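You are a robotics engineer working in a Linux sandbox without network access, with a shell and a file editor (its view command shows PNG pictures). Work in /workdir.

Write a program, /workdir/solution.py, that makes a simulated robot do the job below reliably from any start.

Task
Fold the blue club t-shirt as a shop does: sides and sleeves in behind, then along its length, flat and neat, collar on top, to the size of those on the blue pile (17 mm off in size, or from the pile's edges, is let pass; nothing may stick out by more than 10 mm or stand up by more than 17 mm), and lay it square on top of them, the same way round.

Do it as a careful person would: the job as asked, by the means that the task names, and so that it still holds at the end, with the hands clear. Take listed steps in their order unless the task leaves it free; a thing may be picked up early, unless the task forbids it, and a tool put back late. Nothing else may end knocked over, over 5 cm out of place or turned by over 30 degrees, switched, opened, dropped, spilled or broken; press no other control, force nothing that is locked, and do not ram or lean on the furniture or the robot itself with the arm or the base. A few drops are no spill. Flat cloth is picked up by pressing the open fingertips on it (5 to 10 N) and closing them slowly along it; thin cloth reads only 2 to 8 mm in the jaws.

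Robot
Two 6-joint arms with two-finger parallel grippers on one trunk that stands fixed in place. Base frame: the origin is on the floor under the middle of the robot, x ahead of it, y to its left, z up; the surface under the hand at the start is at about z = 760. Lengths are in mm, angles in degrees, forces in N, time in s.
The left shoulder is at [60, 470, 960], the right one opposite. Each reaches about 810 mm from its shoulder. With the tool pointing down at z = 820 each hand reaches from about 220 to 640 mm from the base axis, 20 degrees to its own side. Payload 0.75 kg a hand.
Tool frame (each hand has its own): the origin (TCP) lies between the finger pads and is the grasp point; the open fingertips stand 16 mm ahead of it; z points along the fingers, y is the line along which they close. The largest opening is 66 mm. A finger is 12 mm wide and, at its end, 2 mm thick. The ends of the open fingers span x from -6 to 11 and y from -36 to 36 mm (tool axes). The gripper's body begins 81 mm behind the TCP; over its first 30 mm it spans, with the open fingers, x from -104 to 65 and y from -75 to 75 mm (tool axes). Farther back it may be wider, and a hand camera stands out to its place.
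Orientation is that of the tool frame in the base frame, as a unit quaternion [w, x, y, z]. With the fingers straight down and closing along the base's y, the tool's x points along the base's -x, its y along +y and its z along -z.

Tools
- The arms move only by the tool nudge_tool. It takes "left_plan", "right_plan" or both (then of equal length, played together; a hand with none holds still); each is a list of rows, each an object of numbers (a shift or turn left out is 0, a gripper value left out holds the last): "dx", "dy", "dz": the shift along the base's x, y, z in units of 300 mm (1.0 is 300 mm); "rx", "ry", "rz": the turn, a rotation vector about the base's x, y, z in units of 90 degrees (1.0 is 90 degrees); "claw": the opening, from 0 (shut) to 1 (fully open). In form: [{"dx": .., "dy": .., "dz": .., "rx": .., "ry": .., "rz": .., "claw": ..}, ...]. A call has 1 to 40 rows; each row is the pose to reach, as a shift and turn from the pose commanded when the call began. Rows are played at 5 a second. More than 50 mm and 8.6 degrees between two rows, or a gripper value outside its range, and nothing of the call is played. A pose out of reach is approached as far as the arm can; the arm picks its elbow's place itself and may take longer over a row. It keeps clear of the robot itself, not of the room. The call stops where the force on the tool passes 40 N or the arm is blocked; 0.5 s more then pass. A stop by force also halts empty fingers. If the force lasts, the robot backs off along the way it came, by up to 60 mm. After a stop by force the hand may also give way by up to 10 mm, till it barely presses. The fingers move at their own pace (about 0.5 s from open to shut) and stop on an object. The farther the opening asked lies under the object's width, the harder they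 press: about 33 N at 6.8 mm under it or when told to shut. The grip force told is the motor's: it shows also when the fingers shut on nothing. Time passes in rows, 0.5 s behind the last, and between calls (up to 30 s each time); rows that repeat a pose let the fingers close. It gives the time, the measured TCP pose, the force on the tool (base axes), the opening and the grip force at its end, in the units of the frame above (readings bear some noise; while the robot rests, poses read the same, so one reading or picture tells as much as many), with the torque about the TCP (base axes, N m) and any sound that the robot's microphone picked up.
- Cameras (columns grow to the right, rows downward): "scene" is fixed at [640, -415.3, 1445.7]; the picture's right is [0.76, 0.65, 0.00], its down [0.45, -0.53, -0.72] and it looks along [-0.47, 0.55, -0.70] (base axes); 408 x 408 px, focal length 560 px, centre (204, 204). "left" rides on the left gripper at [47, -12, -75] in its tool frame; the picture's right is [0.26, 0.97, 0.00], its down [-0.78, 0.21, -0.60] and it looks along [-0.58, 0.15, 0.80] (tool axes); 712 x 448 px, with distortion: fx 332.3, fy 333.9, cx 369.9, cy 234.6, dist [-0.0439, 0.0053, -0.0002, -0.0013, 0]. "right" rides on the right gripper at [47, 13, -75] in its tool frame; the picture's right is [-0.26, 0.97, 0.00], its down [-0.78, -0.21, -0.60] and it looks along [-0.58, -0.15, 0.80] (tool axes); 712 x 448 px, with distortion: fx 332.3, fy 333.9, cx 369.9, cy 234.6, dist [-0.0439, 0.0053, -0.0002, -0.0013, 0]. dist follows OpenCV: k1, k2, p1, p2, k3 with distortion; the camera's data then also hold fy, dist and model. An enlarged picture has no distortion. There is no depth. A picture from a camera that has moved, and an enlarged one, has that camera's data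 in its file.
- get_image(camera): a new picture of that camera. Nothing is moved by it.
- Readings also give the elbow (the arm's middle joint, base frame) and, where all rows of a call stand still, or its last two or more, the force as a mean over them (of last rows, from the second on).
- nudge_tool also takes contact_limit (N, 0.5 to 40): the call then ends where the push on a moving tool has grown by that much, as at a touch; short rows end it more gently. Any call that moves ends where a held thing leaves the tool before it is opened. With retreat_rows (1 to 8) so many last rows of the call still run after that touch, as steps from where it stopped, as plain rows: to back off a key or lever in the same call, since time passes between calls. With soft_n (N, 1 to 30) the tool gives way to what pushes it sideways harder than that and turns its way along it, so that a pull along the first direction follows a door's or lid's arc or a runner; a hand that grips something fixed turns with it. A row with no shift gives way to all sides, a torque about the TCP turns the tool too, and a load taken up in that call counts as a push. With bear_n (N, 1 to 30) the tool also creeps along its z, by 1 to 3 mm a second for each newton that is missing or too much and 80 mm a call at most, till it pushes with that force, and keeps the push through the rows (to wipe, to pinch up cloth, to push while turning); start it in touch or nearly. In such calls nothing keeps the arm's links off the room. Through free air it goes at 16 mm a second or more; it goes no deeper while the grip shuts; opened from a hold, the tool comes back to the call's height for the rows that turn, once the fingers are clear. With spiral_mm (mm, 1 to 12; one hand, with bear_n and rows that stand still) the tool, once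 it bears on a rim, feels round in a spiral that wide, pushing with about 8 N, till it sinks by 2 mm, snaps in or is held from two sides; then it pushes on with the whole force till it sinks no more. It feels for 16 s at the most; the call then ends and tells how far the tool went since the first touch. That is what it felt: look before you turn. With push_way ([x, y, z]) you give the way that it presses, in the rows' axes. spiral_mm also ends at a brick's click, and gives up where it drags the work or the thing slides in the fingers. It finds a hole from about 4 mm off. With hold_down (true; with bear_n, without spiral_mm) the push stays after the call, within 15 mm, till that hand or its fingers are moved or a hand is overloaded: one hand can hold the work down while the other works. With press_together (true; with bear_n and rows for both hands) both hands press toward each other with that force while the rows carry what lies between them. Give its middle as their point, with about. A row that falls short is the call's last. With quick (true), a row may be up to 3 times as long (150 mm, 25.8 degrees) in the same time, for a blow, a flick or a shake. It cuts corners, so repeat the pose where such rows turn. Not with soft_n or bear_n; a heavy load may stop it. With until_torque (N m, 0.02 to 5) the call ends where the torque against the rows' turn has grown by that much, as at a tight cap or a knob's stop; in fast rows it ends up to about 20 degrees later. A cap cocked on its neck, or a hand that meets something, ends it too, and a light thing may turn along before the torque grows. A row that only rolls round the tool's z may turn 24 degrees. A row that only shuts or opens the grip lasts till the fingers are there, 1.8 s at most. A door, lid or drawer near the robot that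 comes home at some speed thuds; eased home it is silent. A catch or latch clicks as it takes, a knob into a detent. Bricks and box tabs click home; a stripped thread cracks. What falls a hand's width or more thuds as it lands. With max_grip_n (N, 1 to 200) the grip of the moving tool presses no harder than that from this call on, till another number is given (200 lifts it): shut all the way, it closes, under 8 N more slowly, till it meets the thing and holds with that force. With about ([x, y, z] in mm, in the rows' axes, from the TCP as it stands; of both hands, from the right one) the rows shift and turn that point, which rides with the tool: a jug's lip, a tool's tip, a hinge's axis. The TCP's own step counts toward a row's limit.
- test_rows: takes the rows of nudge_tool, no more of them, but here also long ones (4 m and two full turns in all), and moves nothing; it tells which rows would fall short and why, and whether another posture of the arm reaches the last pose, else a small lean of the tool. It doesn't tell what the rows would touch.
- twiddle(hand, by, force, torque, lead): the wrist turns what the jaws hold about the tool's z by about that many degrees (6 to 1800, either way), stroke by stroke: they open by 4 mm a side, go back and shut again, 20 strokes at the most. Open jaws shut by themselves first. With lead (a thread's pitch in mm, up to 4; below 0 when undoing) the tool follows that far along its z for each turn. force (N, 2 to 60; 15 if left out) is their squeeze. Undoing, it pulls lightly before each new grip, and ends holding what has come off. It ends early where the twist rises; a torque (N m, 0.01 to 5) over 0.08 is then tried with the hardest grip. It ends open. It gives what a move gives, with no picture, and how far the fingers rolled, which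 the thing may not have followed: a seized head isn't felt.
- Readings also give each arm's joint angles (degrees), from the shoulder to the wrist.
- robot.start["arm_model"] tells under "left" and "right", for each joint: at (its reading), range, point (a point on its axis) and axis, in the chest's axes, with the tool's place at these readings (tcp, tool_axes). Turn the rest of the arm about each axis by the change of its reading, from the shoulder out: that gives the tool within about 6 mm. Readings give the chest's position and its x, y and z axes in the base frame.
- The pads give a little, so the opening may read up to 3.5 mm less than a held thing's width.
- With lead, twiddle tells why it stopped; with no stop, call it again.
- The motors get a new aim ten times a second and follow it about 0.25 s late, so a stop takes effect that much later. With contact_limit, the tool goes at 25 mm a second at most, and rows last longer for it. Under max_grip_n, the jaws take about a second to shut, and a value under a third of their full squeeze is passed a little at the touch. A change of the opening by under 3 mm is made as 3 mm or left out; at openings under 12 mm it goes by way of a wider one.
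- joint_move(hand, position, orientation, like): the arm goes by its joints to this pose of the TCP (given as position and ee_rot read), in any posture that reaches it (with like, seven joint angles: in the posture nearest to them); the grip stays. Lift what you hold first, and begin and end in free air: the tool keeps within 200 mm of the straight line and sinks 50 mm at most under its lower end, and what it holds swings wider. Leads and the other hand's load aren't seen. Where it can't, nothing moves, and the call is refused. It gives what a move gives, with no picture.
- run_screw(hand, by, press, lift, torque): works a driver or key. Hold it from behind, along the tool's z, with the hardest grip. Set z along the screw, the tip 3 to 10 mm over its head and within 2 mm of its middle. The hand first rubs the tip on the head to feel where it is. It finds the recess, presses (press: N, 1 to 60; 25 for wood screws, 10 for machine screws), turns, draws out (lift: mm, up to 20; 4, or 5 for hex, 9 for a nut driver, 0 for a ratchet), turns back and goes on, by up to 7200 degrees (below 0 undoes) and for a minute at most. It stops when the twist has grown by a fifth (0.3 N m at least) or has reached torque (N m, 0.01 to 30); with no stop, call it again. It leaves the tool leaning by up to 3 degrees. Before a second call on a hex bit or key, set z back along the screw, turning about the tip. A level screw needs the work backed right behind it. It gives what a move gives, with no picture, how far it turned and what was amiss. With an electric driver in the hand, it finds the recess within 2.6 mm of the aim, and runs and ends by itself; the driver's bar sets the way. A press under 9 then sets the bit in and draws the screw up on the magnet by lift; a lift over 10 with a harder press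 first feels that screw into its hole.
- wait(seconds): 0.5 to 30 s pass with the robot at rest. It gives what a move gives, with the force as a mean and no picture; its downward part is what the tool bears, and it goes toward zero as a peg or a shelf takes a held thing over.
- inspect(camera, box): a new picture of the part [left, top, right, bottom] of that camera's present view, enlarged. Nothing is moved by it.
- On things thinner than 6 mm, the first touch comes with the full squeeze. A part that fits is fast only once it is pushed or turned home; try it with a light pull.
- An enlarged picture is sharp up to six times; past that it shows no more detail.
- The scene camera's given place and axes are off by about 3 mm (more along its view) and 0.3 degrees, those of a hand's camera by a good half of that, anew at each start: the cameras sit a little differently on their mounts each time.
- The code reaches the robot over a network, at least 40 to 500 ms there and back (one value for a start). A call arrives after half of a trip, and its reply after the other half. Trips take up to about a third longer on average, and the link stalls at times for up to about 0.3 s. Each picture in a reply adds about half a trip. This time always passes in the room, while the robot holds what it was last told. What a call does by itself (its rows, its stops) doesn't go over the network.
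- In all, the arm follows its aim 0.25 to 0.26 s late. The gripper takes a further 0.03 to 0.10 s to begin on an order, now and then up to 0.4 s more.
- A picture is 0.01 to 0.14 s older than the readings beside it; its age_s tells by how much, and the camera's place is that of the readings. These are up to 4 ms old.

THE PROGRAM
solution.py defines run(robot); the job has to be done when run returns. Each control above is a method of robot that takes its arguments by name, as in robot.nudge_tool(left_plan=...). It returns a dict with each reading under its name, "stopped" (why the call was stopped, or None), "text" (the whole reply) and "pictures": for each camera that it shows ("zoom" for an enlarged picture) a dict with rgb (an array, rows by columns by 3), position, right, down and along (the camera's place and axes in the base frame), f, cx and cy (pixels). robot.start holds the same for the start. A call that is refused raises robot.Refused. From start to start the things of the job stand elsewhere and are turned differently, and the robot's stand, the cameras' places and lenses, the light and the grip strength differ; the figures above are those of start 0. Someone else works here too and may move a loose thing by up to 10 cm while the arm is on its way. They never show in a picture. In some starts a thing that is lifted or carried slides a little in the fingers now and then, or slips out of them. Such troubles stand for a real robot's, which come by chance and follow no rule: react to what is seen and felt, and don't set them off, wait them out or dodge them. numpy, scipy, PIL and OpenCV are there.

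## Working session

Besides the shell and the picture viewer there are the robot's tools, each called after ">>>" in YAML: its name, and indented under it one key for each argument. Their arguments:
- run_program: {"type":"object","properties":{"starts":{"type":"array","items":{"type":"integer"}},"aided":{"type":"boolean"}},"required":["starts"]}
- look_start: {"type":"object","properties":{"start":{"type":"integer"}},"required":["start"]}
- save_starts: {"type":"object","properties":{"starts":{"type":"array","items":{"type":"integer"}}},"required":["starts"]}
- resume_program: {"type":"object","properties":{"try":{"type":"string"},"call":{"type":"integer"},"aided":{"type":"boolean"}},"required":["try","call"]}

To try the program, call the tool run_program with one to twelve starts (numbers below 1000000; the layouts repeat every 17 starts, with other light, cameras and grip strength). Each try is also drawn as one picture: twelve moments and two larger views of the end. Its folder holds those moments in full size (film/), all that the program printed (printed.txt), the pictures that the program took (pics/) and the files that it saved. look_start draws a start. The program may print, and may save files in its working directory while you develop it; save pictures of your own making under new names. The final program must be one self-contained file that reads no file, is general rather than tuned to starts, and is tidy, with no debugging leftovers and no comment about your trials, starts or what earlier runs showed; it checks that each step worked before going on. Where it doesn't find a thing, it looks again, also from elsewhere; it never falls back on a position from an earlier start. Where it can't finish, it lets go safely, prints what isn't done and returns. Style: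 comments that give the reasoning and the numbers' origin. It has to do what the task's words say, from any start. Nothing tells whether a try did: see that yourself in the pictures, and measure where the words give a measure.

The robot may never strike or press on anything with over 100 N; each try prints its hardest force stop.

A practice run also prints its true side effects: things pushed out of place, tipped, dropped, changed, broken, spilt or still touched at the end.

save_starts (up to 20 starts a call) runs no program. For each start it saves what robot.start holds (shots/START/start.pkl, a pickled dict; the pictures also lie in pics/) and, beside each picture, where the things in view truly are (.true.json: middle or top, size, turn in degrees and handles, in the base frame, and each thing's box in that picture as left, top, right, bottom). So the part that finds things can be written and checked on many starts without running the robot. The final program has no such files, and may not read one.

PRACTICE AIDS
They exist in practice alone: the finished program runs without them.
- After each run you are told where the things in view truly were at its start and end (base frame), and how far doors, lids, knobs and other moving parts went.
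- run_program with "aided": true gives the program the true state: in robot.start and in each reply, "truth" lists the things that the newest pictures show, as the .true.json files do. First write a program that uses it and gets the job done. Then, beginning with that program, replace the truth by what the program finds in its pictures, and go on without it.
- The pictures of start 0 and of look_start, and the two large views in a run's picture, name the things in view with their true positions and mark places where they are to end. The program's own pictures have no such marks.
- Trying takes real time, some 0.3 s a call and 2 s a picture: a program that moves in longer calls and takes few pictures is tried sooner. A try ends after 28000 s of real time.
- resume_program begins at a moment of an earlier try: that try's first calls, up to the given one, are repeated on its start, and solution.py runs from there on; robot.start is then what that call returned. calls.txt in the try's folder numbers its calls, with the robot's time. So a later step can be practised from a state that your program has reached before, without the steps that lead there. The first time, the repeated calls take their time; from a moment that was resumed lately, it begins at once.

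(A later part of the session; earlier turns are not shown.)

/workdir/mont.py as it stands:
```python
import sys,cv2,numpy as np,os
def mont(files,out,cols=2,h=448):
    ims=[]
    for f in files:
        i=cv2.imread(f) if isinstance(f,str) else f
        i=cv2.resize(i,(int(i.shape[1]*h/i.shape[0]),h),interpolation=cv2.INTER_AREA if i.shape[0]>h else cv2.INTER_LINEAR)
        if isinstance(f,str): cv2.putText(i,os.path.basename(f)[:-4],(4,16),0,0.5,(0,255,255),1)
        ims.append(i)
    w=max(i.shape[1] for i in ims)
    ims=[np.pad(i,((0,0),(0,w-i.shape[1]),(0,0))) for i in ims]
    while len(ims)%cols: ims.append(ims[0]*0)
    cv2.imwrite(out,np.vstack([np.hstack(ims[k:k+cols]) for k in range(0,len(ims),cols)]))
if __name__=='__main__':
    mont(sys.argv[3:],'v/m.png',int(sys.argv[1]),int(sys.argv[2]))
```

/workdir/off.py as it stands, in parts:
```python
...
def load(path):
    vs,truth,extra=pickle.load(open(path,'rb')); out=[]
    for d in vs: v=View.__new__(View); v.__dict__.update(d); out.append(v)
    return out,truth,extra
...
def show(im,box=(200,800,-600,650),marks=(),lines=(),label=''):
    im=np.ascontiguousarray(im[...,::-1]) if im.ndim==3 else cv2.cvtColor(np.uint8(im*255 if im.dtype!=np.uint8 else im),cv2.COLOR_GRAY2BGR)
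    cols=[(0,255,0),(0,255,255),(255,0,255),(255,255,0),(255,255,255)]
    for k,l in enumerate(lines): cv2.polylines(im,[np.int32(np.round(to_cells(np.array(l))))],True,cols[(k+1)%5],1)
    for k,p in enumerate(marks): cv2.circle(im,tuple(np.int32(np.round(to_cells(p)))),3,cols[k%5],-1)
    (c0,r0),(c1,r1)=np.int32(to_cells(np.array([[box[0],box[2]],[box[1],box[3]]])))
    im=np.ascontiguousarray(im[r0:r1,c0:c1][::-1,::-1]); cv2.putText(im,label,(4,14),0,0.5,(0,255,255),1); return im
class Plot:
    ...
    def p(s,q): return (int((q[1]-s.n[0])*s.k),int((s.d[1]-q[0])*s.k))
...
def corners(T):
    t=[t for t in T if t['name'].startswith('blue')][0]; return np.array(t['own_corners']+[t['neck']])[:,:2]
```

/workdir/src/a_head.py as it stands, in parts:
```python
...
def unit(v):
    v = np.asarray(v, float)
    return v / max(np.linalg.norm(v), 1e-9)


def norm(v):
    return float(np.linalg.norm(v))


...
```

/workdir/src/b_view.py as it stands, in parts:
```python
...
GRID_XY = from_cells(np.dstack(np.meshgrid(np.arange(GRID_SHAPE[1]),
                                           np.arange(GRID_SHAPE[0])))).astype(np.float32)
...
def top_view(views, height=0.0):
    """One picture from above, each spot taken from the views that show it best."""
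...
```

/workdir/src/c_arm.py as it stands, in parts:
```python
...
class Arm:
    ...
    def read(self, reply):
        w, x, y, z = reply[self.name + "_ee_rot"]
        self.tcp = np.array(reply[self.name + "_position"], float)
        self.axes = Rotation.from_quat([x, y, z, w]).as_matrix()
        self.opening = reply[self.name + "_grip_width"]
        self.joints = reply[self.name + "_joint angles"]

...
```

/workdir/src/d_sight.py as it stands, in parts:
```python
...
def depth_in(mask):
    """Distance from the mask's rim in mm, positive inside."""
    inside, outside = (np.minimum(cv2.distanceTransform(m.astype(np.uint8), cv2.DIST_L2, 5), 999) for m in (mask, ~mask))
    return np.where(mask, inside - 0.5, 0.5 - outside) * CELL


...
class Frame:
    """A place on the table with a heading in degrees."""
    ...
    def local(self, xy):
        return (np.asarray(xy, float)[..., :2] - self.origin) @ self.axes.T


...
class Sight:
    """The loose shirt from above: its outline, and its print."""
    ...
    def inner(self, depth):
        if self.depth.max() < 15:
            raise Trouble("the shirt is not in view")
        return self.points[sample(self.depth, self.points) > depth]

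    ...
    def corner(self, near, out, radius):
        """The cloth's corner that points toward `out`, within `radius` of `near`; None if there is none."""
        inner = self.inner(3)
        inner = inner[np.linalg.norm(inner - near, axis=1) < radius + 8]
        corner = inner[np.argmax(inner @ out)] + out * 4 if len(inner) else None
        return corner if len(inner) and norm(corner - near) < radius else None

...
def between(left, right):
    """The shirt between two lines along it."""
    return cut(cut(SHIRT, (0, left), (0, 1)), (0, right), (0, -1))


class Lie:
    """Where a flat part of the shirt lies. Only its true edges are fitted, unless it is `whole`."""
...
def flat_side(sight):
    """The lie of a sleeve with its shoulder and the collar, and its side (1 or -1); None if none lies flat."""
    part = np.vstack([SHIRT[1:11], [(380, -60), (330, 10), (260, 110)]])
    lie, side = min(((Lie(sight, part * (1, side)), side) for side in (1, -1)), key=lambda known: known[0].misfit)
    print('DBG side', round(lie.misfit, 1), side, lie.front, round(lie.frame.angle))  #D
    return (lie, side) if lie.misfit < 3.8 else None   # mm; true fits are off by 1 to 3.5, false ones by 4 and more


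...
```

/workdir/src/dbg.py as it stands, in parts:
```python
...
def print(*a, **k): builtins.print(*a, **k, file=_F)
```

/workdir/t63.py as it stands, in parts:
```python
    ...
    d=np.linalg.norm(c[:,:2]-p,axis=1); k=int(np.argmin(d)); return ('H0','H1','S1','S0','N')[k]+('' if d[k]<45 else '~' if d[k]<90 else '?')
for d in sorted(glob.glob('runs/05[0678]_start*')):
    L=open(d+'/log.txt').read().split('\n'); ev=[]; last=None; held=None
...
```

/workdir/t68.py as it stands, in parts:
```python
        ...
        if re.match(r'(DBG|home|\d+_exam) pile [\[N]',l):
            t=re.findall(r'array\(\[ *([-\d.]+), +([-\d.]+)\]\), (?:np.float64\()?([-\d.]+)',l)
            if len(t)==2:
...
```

View /workdir/v/m.png

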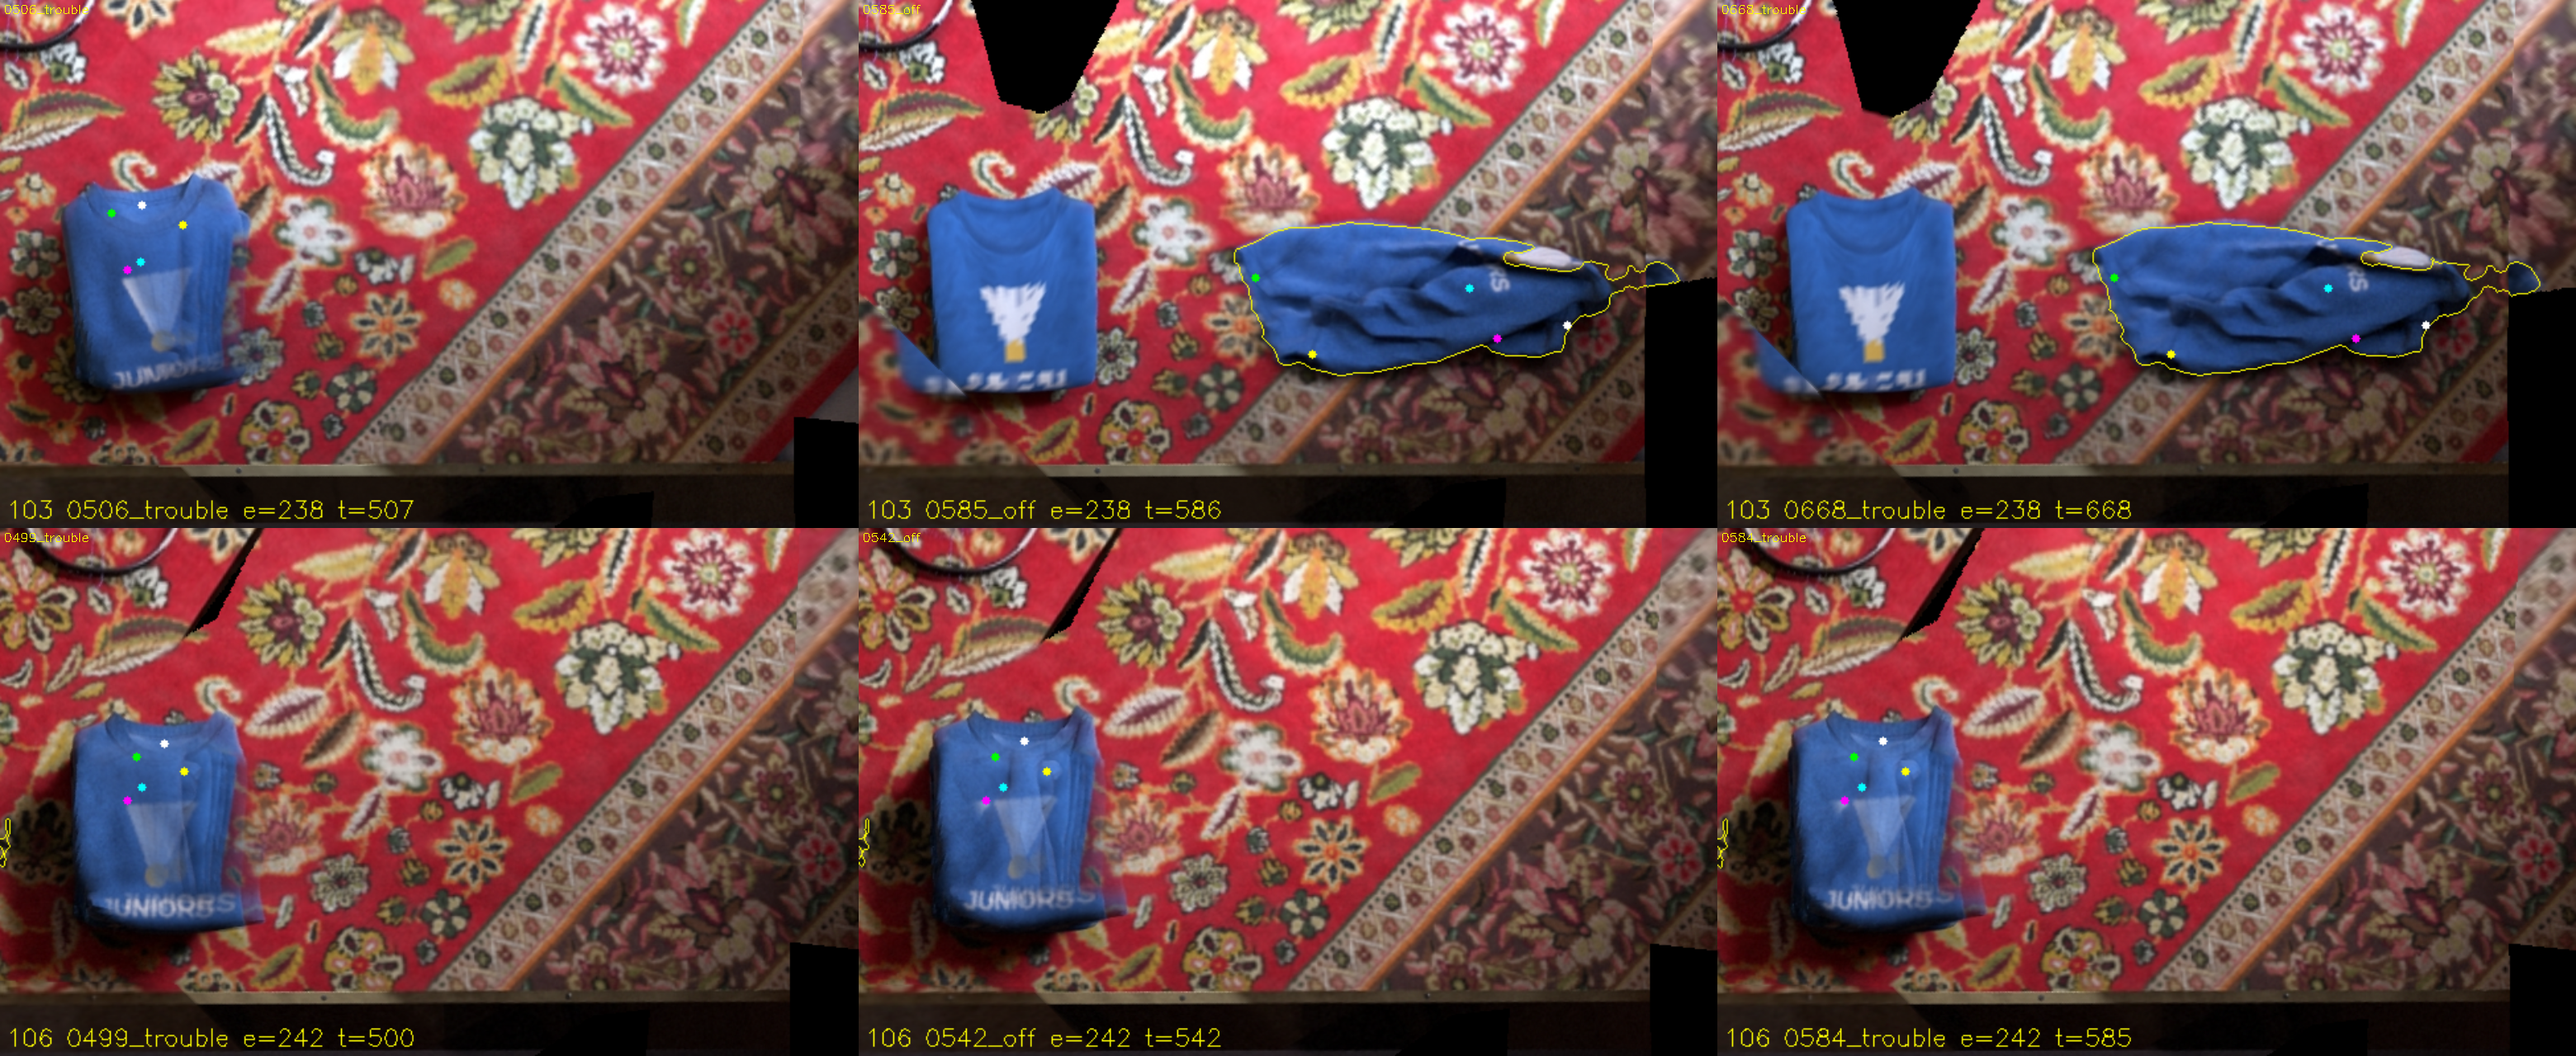

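```bash
cd /workdir && sed -i 's/05\[0678\]/059/' t63.py && python3 t63.py; echo; for d in runs/059_*; do grep -A12 "DBG spots" $d/log.txt | grep -E "DBG pinch|flip hold" | sed 's/array//g; s/np.float64//g; s/[(){}]//g; s/DBG//' | tr -s ' ' | sed "s/^/${d: -3}/"; done; echo; grep -h "DBG pinch {'right'" runs/05[6-9]_*/log.txt | awk -F'[][]' '{split($2,a,","); if (a[3]+0>7) print $2,$3}' | tr -s ' ' | tr '\n' ';'; echo; cat > t71.py <<'EOF'
import re,glob,collections
R=collections.defaultdict(list)
for d in sorted(glob.glob('runs/05[6-9]_start*')):
    L=open(d+'/log.txt').read().split('\n')
    ev=[]
    for l in L:
        m=re.match(r'DBG side hold \[ *([-\d.]+).*?\] \[ *([-\d.]+).*lying (\d+) (\w+)',l)
        if m: ev.append(['T',float(m[1]),float(m[2]),int(m[3]),m[4]=='True',None])
        m=re.match(r'DBG half ([\d.]+) (\w+) .*\[ *([-\d.]+) +([-\d.]+) *\] (\d+)$',l)
        if m and ev and ev[-1][0]=='T' and ev[-1][5] is None: ev[-1][5]=(float(m[1]),float(m[3]),float(m[4]),int(m[5]))
        if '_open truth' in l: ev.append(['O'])
    for a,b in zip(ev,ev[1:]):
        if b[0]=='T':
            k=(d[5:8],'after '+('open' if a[0]=='O' else 'fold' if a[4] else 'turn'),b[4])
            R[k].append('%d/%d'%(b[1],b[2])+(':%d'%b[5][1] if b[5] else ''))
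for k in sorted(R,key=lambda k:(k[1],k[2],k[0])): print(k,' '.join(R[k]))
EOF
python3 t71.py
```

```text
059 02  ..> S1> [H0-S1] OK t STRIP S0~> N?> H1?> [H0?-S1] x | S0~> [H1-S0] OK t t t
059 03  ..> S1> [S0-S1] T [H0-S1] OK t t t STRIP N~> N~>
059 05  ..> H1> [S0-H1] x | H0> [H0-S1] OK t STRIP S1~> S1?> H0> [H0-S1] OK t STRIP
059 06  ..> S1> [S0-S1] T [H0-S1] OK t t t STRIP H1> S0?> N~> H0> [H0-S1~] x | S1> [H0-S1] end
059 07  ..> S1> [H0-S1] x | S0> [H1-S0] OK t t t t S1?> [H0-S1~] OK t H1> [S0-H1] x | S0> [H1-S0] x | S1> [H0-S1] end
059 09  ..> S1> [H0-S1] x | H1> [H1-S0] x | N?> [H1-S0~] x | S0> [H1-S0] OK t t STRIP S0> H1> [H1-N] x | S0> [H1-S0] OK t t t
059 10  ..> S1> [H0-S1] x | S0> [S1-S0] x | H0> [H0-N~] x | S1> [H0-S1] OK t STRIP N~> H0> [H0-S1] OK t t t STRIP
059 11  ..> S1> [H0-S1] x | S0> [H1-S0] x | H1?> S0> [H1-S0] OK t t STRIP S1~> S1?> H0> [H0-S1~] end
059 14  ..> S1> [H0-S1] OK t STRIP S0~> N~> H0> [H0~-N~] x | H1~> [H1-S0] OK t t S1> [H0-S1] OK t
059 15  ..> S1> [H0-S1] OK t STRIP H1> N~> H0~> [H0~-N] x | N~> [H1~-N?] x | S0~> [H0-N~] end
059 16  ..> S1> [S0-S1] x | H1> [H1-S0~] x | H0> [S1-H0] x | S0> [S1-S0] T [H1-S0] OK t t STRIP
059 17  ..> H1> [S0~-H1] x | S1> [S0-S1] T [H0~-S1] OK t S1> [H0-S1] OK t t t STRIP H1> S1?> [S0?-H1] x | H1> [S0-H1] x | S1> [S0-S1] end

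102 pinch 'left': [ 4.5, -5.9, 7.3], 6.3, 3, 22, 'right': [ 7.4, -1.3, 4.3], 6.6, 1, 10
102 flip hold [16.2 19.5] [-71.2 81. ] length 212.46153846153845
103 pinch 'left': [ 1.2, -1.3, 4.6], 4.9, 2, 26, 'right': [5.1, 3.4, 7.1], 9.1, 0, 10
103 flip hold [ 3.6 19.4] [-70.7 74. ] length 211.1153846153846
105 pinch 'left': [ 2.8, -6.9, 9.5], 6.2, 2, 19, 'right': [5.5, 3. , 7.4], 7.9, 1, 10
105 flip hold [23.2 19.2] [-75.5 80.9] length 218.34615384615384
105 pinch 'left': [ 2.2, -5.6, 9.1], 5.1, 0, 22, 'right': [4.4, 0.2, 6. ], 7.9, -1, 11
105 flip hold [12.4 20.9] [-76.3 81.2] length 207.34615384615384
106 pinch 'left': [ 2.2, -8.7, 10.7], 5.5, 2, 30, 'right': [ 8.6, -0.9, 6.2], 6.0, 0, 11
106 flip hold [19.1 25.6] [-69.7 78.2] length 223.30769230769232
111 pinch 'left': [ 0.6, -6.6, 6.6], 6.1, -1, 22, 'right': [7.9, 4.4, 8.2], 6.1, -3, 10
111 flip hold [16.4 9.5] [-77. 84.2] length 205.80769230769232
114 pinch 'left': [ 0.9, -5.1, 7.4], 5.9, 1, 22, 'right': [2.2, 2.9, 5.9], 7.4, -1, 10
114 flip hold [13.4 15.3] [-73.3 76. ] length 207.26923076923077
115 pinch 'left': [0.5, 2.4, 8.9], 36.5, 9, 49, 'right': [ 5.5, 4.3, 10.3], 14.9, 11, 21
115 pinch 'left': [-0.9, -7.7, 9.8], 5.0, 7, 53, 'right': [ 8.3, -1. , 7.7], 7.0, 24, 19
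115 flip hold [24.1 25.4] [-71. 75.7] length 228.03846153846155
116 pinch 'left': [ 3.7, -3.3, 4.9], 4.0, -3, 26, 'right': [ 4.2, -0.4, 8.5], 8.0, -4, 13
116 pinch 'left': [ 1.9, -6.1, 6.2], 5.2, -3, 30, 'right': [6.7, 0.5, 7.4], 6.8, -5, 13
116 flip hold [22.4 19.7] [-75.5 83.8] length 219.96153846153845

 2.7, 1.9, 10.6 ), 1.9, 57, 44)}; 5.7, 1.2, 10.9 ), 0.0, 57, 44)}; 2.7, 2. , 10.2 ), 2.2, 62, 32)};0. , 1.3, 8.1 ), 3.3, 103, 0)}; 1.5, 2. , 10. ), 0.0, 56, 36)};6.8, 2.5, 9.4 ), 2.3, 61, 24)};1.9, 1.2, 7.9 ), 2.5, 81, 0)};1.2, 5.9, 9.7 ), 4.9, 94, 16)};3.6, 1.4, 8.1 ), 4.3, -6, 8)};5.6, 2.4, 7.8 ), 4.5, 105, 0)};1.6, 2.2, 7.2 ), 1.6, 55, 40)};1.6, 2. , 9.5 ), 5.2, 59, 44)};4.6, 1.5, 8.6 ), 0.0, 55, 36)};1.3, 6. , 7.5 ), 5.5, 60, 24)};-1. , 3.2, 7.5 ), 7.7, 86, 28)}; 3.1, 2.1, 10.7 ), 1.6, 59, 48)}; 0.8, 2.2, 12.1 ), 2.5, 54, 36)};-0.6, 2.6, 12.5 ), 6.1, 58, 44)}; 4.8, 0.3, 10.7 ), 0.0, 58, 48)};-0.5, 5.1, 7.4 ), 3.1, 63, 36)}; 1.8, 4.4, 10.6 ), 1.6, 55, 40)}; 3.6, 1.6, 12.2 ), 0.0, 54, 40)}; 8.1, 3.2, 10.9 ), 8.8, 59, 28)}; 2.8, 1.9, 12.5 ), 1.0, 56, 36)}; 1.9, 3.5, 12.8 ), 0.0, 55, 40)}; 4.2, 2. , 11.5 ), 8.2, 60, 28)};2.5, 3.5, 9.3 ), 0.0, 55, 36)};2. , 4.4, 9.3 ), 7.2, 60, 24)}; 1. , 0.6, 10.8 ), 1.8, 57, 44)}; 0.4, 3.5, 11.8 ), 4.1, 54, 52)};
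('057', 'after fold', False) 6/77 15/145 3/131 56/100 8/106 10/136
('058', 'after fold', False) 7/137 36/156 23/139 26/74 2/96 29/143
('059', 'after fold', False) 53/162 2/116 119/154 106/180 7/119
('057', 'after open', False) 71/179 42/133
('058', 'after open', False) 31/150 71/176
('059', 'after open', False) 17/67 39/136 31/124 58/119 24/127 26/159 73/144 40/128 60/165 110/198
('057', 'after open', True) 11/133:74 16/129:49 2/137:76 20/126:41 19/130:46 5/89:100 13/109:61 16/126:63 10/144:78 -2/126:94
('058', 'after open', True) 0/123:94 0/136:91 30/148:40 16/131:88 9/137:68 16/136:51 29/113:73 4/116:91 40/166:101 0/114:96
('059', 'after open', True) 22/123:82 5/146:80 8/135:97 22/145:59 17/133:62 3/132:91 5/107:78 20/127:41 0/113:95 4/140:64
('057', 'after turn', False) 11/84 9/82
('058', 'after turn', False) 4/112 12/102
('059', 'after turn', False) 66/54 13/81
('057', 'after turn', True) 1/143:104 5/162:86 7/158:83 17/157:73 10/153:78 11/157:89 5/147:91 5/152:65
('058', 'after turn', True) 6/151:58 4/149:73 1/155:96 20/159:91 1/149:99 3/152:77 7/145:88 10/154:91
('059', 'after turn', True) 107/113:56 17/127:80 8/150:103 103/105:50 74/177:45 21/107:87 123/100:46 8/158:92 14/116:94 110/151:93 21/123:89 1/149:96
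```

```bash
cd /workdir && python3 crop.py '*_open' 059 -40 440 -620 110 0.58 4 107@0131 109@0129 110@0133 111@0132 107@0767 109@0270 111@0203 106@0744 116@0192 102@0604 111@0798 106@0820 107@0199 102@0683 109@0672 114@0584 >/dev/null; for s in 107:0131 109:0129 110:0133 111:0132 107:0767 109:0270 111:0203 106:0744 116:0192 102:0604; do f=runs/059_start${s%:*}/log.txt; echo "$s $(grep -A8 "^${s#*:}_open truth" $f | grep '^DBG' | head -3 | tr '\n' ' ')"; done; for d in runs/059_*; do awk -v d=${d: -3} '/^   #/{split($3,a,"="); s+=a[2]; split($2,b,"="); t=b[2]} END{printf "%s:%d/%d ", d, s, t}' $d/log.txt; done; cat off.py
```

```text
107:0131 DBG side 4.1 1 False 308 DBG second 9.8 False 81 DBG T 7.7 4 
109:0129 DBG side 6.7 -1 False 63 DBG second 9.2 False 229 DBG T 7.5 222 
110:0133 DBG side 7.1 1 False 326 DBG second 9.2 False 227 DBG T 8.4 139 
111:0132 DBG side 6.3 -1 False 160 DBG second 8.7 False 241 DBG T 7.3 151 
107:0767 DBG side 3.0 1 False 337 DBG T 7.1 1 DBG side 3.0 1 False 337 
109:0270 DBG side 5.6 1 False 25 DBG second 9.0 False 229 DBG T 7.6 358 
111:0203 DBG side 6.4 -1 True 59 DBG second 7.3 False 220 DBG T 6.2 220 
106:0744 DBG side 5.4 1 True 32 DBG second 8.4 True 239 DBG T 7.0 149 
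116:0192 DBG side 6.8 1 False 28 DBG second 6.6 False 233 DBG T 4.5 234 
102:0604 DBG side 5.9 1 False 10 DBG second 9.9 False 288 DBG T 6.4 216 
102:2847/879 103:2386/874 105:2950/926 106:2877/858 107:2803/848 109:2898/815 110:2926/814 111:2758/841 114:2885/847 115:2635/871 116:2661/803 117:2829/848 # offline helpers
import pickle,sys,glob,time,os
exec(''.join(open(f).read() for f in sorted(glob.glob('src/[a-z]_*.py'))))
from mont import mont
np.set_printoptions(precision=1,suppress=True,linewidth=170)
def load(path):
    vs,truth,extra=pickle.load(open(path,'rb')); out=[]
    for d in vs: v=View.__new__(View); v.__dict__.update(d); out.append(v)
    return out,truth,extra
def firsts():
    d={}
    for f in sorted(glob.glob('runs/02[01]_start*/first.views')): d[int(f.split('start')[1].split('/')[0])]=f
    return dict(sorted(d.items()))
def show(im,box=(200,800,-600,650),marks=(),lines=(),label=''):
    im=np.ascontiguousarray(im[...,::-1]) if im.ndim==3 else cv2.cvtColor(np.uint8(im*255 if im.dtype!=np.uint8 else im),cv2.COLOR_GRAY2BGR)
    cols=[(0,255,0),(0,255,255),(255,0,255),(255,255,0),(255,255,255)]
    for k,l in enumerate(lines): cv2.polylines(im,[np.int32(np.round(to_cells(np.array(l))))],True,cols[(k+1)%5],1)
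    for k,p in enumerate(marks): cv2.circle(im,tuple(np.int32(np.round(to_cells(p)))),3,cols[k%5],-1)
    (c0,r0),(c1,r1)=np.int32(to_cells(np.array([[box[0],box[2]],[box[1],box[3]]])))
    im=np.ascontiguousarray(im[r0:r1,c0:c1][::-1,::-1]); cv2.putText(im,label,(4,14),0,0.5,(0,255,255),1); return im
class Plot:
    """points are (d, n): d up, n to the right"""
    def __init__(s,d=(-30,450),n=(-270,270),k=2):
        s.d,s.n,s.k=d,n,k; s.im=np.full((int((d[1]-d[0])*k),int((n[1]-n[0])*k),3),255,np.uint8); s.c=0
        for v in range(-600,601,20):
            cv2.line(s.im,s.p((v,n[0])),s.p((v,n[1])),(225,225,225) if v%100 else (160,160,160)); cv2.line(s.im,s.p((d[0],v)),s.p((d[1],v)),(225,225,225) if v%100 else (160,160,160))
            if v%100==0: cv2.putText(s.im,str(v),s.p((v,n[0])),0,0.4,(0,0,0)); cv2.putText(s.im,str(v),s.p((d[0]+2,v)),0,0.4,(0,0,0))
    def p(s,q): return (int((q[1]-s.n[0])*s.k),int((s.d[1]-q[0])*s.k))
    def line(s,P,col=None,w=1):
        if col is None: s.c+=1; col=[(255,0,0),(0,160,0),(0,0,255),(200,0,200),(0,160,200),(200,160,0),(90,90,90)][s.c%7]
        cv2.polylines(s.im,[np.int32([s.p(q) for q in P])],True,col,w,cv2.LINE_AA)
    def dots(s,P,col=(120,120,120)):
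        for q in P: cv2.circle(s.im,s.p(q),1,col,-1)
def rim(mask): return from_cells(max(cv2.findContours(mask.astype(np.uint8),cv2.RETR_EXTERNAL,cv2.CHAIN_APPROX_NONE)[0],key=len)[:,0])
def corners(T):
    t=[t for t in T if t['name'].startswith('blue')][0]; return np.array(t['own_corners']+[t['neck']])[:,:2]
```

View /workdir/v/m.png

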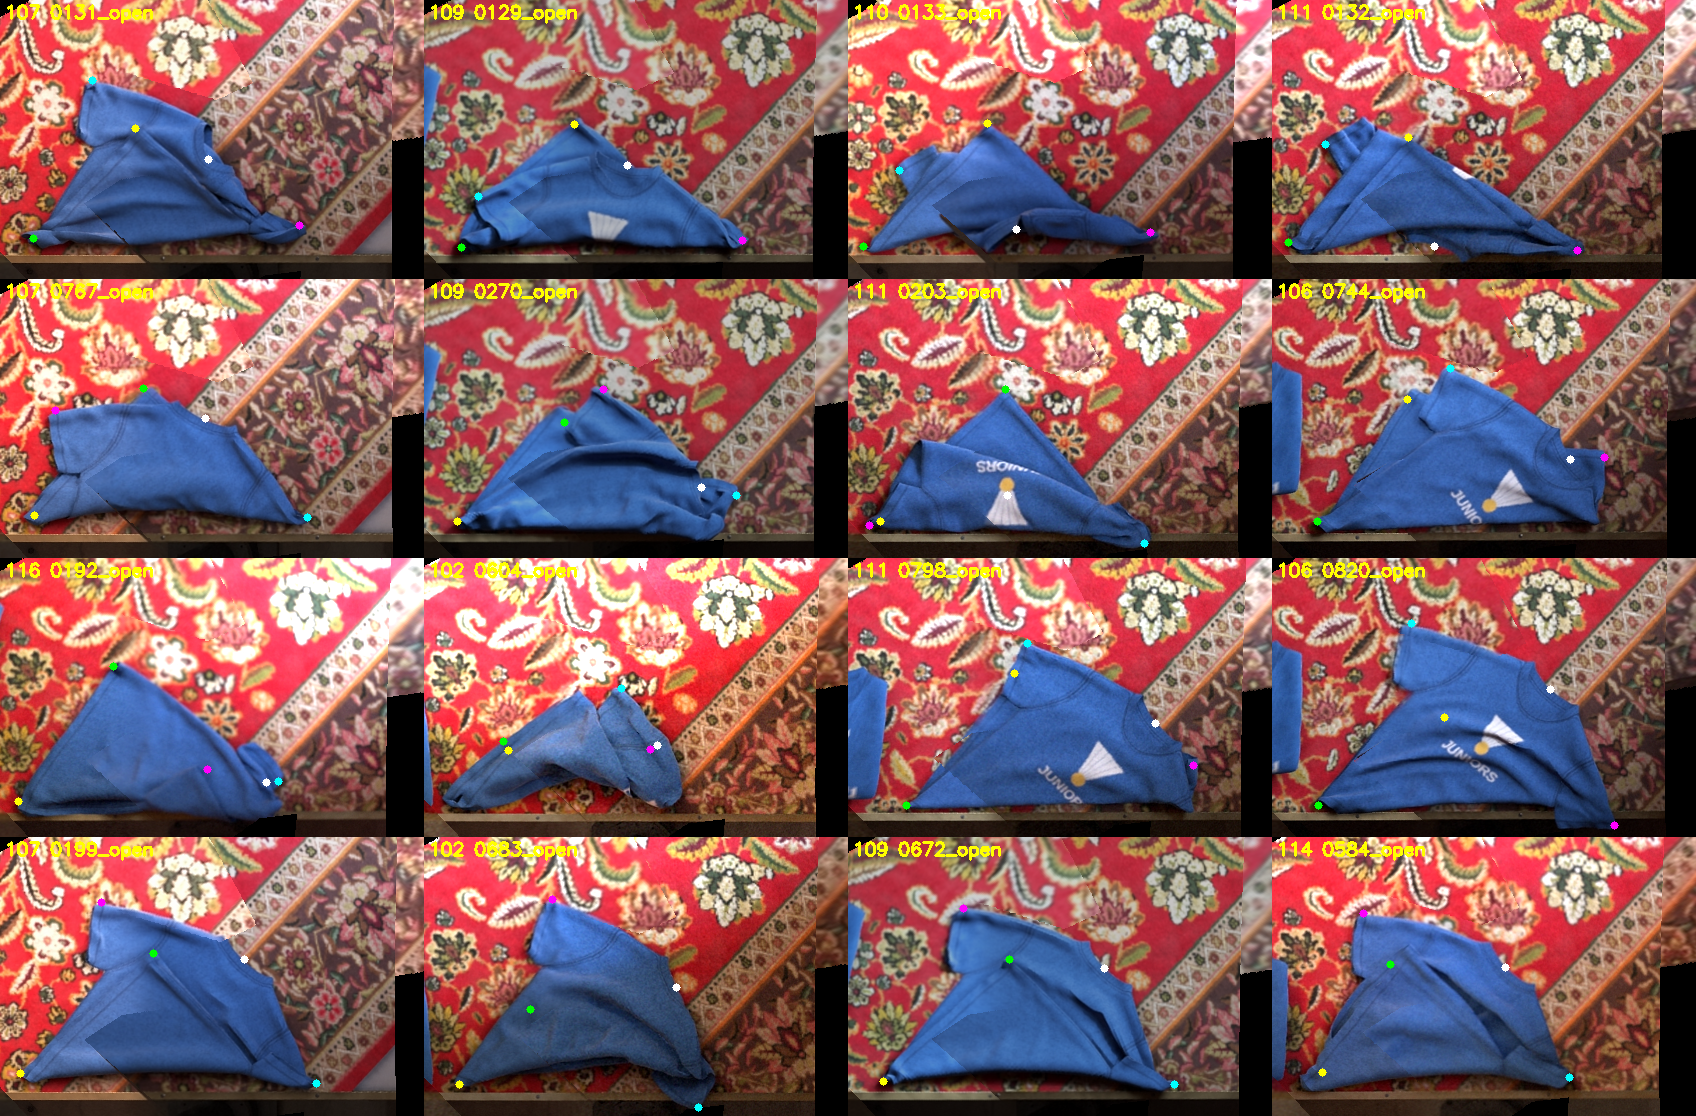

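```bash
cd /workdir && cat > t72.py <<'EOF'
exec(open('off.py').read())
import builtins,re
print=lambda *a,**k:None
from multiprocessing import Pool
J=[]
for d in sorted(glob.glob('runs/05[789]_start*')):
    last=None
    for l in open(d+'/log.txt'):
        m=re.match(r'(\d+_(open|turn)) truth',l)
        if m: last=m[1]
        m=re.match(r'DBG side hold \[ *([-\d.]+).*?\] \[ *([-\d.]+)',l)
        if m and last and (float(m[1])>25 or float(m[2])<105): J.append(d+'/'+last+'.views')
def one(f):
    V,T,e=load(f); s=Sight(V,Frame(*e['pile'])); lie,side=flat_side(s) or (None,0)
    if lie is None: lie=Lie(s,between(200,-60))
    return f,s.cloth,lie.frame.origin,lie.frame.angle,lie.front,corners(T),show(top_view(V,6)[0],box=(e['edge']-40,e['edge']+440,-560,140),label=f[5:8]+' '+f.split('start')[1][:13])
R=Pool(2).map(one,J); pickle.dump(R,open('v/corners.pkl','wb')); builtins.print(len(R))
EOF
time python3 t72.py; cat > t73.py <<'EOF'
exec(open('off.py').read())
R=pickle.load(open('v/corners.pkl','rb')); I=[]
for f,cloth,o,a,front,C,im in R:
    s=Sight.__new__(Sight); s.cloth=cloth; s.points=GRID_XY[cloth].astype(float); s.depth=depth_in(cloth); F=Frame(o,a)
    A=s.corner(F((0,157)),unit((-1,1))@F.axes,120)
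    P=F.local(s.inner(3)); P=P[P[:,1]>0]; B=P[np.argmax(P@(-1,0.3))]
    L=F.local(C[:2]); t=L[np.argmin(np.linalg.norm(L-(0,157),axis=1))]
    print(f[5:8],f.split('start')[1][:13],front,'A',A is not None and F.local(A).round(),'B',B.round(),'true',L.round().tolist())
    im=im.copy(); e=pickle.load(open(f,'rb'))[2]['edge']
    px=lambda p:(int((140-p[1])/1.5),int((e+440-p[0])/1.5))
    if A is not None: cv2.drawMarker(im,px(A),(0,0,0),cv2.MARKER_CROSS,15,2)
    cv2.drawMarker(im,px(F(B)),(255,255,255),cv2.MARKER_TILTED_CROSS,15,2)
    for c in C[:2]: cv2.circle(im,px(c),4,(0,255,0),-1)
    I.append(cv2.resize(im,(373,256)))
I+=[I[0]*0]*(-len(I)%5); cv2.imwrite('v/m.png',np.vstack([np.hstack(I[i:i+5]) for i in range(0,len(I),5)]))
EOF
python3 t73.py
```

```text
36
057 68/0173_turn. False A [-6. 84.] B [-4. 81.] true [[35.0, -17.0], [-1.0, 88.0]]
057 71/0169_turn. False A [ 43. 106.] B [13. 58.] true [[19.0, 12.0], [36.0, 65.0]]
057 73/0117_open. True A [ -4. 105.] B [ -2. 103.] true [[-2.0, 102.0], [293.0, 116.0]]
057 78/0152_open. False A [ 58. 189.] B [ 45. 158.] true [[56.0, 190.0], [347.0, 125.0]]
057 78/0191_turn. False A [-5. 93.] B [-7. 80.] true [[39.0, -179.0], [-3.0, 87.0]]
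057 82/0247_open. False A [ 28. 141.] B [ 28. 132.] true [[37.0, 160.0], [331.0, 119.0]]
057 82/0290_turn. False A [-5. 89.] B [-4. 85.] true [[34.0, -114.0], [-6.0, 92.0]]
058 101/0347_turn False A [ 23. 165.] B [  9. 135.] true [[5.0, -21.0], [21.0, 160.0]]
058 87/0237_open. True A [ 18. 156.] B [ 21. 153.] true [[33.0, 158.0], [322.0, 123.0]]
058 87/0282_turn. False A [10. 81.] B [13. 79.] true [[54.0, 21.0], [13.0, 79.0]]
058 91/0243_turn. False A [-10. 103.] B [ -7. 100.] true [[6.0, -24.0], [-12.0, 106.0]]
058 92/0123_open. True A [ 17. 120.] B [  9. 101.] true [[17.0, 121.0], [270.0, 125.0]]
058 95/0400_open. False A [ 17. 160.] B [ 19. 155.] true [[35.0, 159.0], [320.0, 122.0]]
058 97/0239_open. False A [ 60. 185.] B [ 59. 173.] true [[57.0, 177.0], [358.0, 130.0]]
058 97/0288_turn. False A [  0. 109.] B [  2. 103.] true [[36.0, -178.0], [-3.0, 107.0]]
058 98/0267_open. True A [ 28. 174.] B [ 30. 171.] true [[21.0, 171.0], [304.0, 131.0]]
058 98/0317_turn. False A [ 13. 151.] B [  5. 130.] true [[-10.0, -43.0], [11.0, 152.0]]
059 102/0683_open False A [ 4. 75.] B [ 6. 69.] true [[181.0, 105.0], [8.0, 65.0]]
059 102/0726_turn True A [ 94. 120.] B [40. 12.] true [[148.0, 79.0], [21.0, -159.0]]
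059 102/0776_turn False A [ 42. 170.] B [ 44. 167.] true [[132.0, -38.0], [65.0, 134.0]]
059 103/0160_open False A [ 25. 145.] B [ 24. 133.] true [[34.0, 154.0], [320.0, 122.0]]
059 103/0203_turn False A [55. 66.] B [54. 59.] true [[15.0, -111.0], [52.0, 68.0]]
059 107/0199_open False A [ 13. 148.] B [ 13. 137.] true [[317.0, 119.0], [11.0, 152.0]]
059 107/0281_turn True A [ 89. 116.] B [49. 52.] true [[52.0, 47.0], [16.0, -113.0]]
059 107/0333_turn False A [103. 159.] B [39. 19.] true [[47.0, -47.0], [111.0, 124.0]]
059 107/0382_turn True A [ 59. 183.] B [ 55. 166.] true [[51.0, 109.0], [72.0, -28.0]]
059 109/0342_open False A [ 46. 129.] B [ 47. 123.] true [[313.0, 112.0], [62.0, 124.0]]
059 109/0713_turn True A [106. 111.] B [67. 52.] true [[68.0, 45.0], [76.0, -167.0]]
059 109/0761_turn False A [ 91. 188.] B [ 66. 145.] true [[47.0, -29.0], [87.0, 167.0]]
059 110/0608_open False A [ 14. 168.] B [ 16. 164.] true [[13.0, 175.0], [313.0, 204.0]]
059 110/0648_turn False A [ 2. 91.] B [ 4. 89.] true [[-6.0, -160.0], [3.0, 93.0]]
059 111/0340_open False A [ 60. 155.] B [ 46. 133.] true [[339.0, 114.0], [74.0, 152.0]]
059 114/0584_open False A [ 26. 136.] B [ 28. 130.] true [[283.0, 147.0], [67.0, 111.0]]
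059 114/0622_turn True A [ 94. 158.] B [ 71. 111.] true [[74.0, 121.0], [41.0, -80.0]]
059 116/0386_open False A [ 48. 173.] B [ 51. 170.] true [[347.0, 134.0], [45.0, 178.0]]
059 117/0233_open False A [ 99. 207.] B [ 98. 194.] true [[109.0, 206.0], [401.0, 128.0]]
real	1m3.445s
user	1m48.964s
sys	0m4.282s
```

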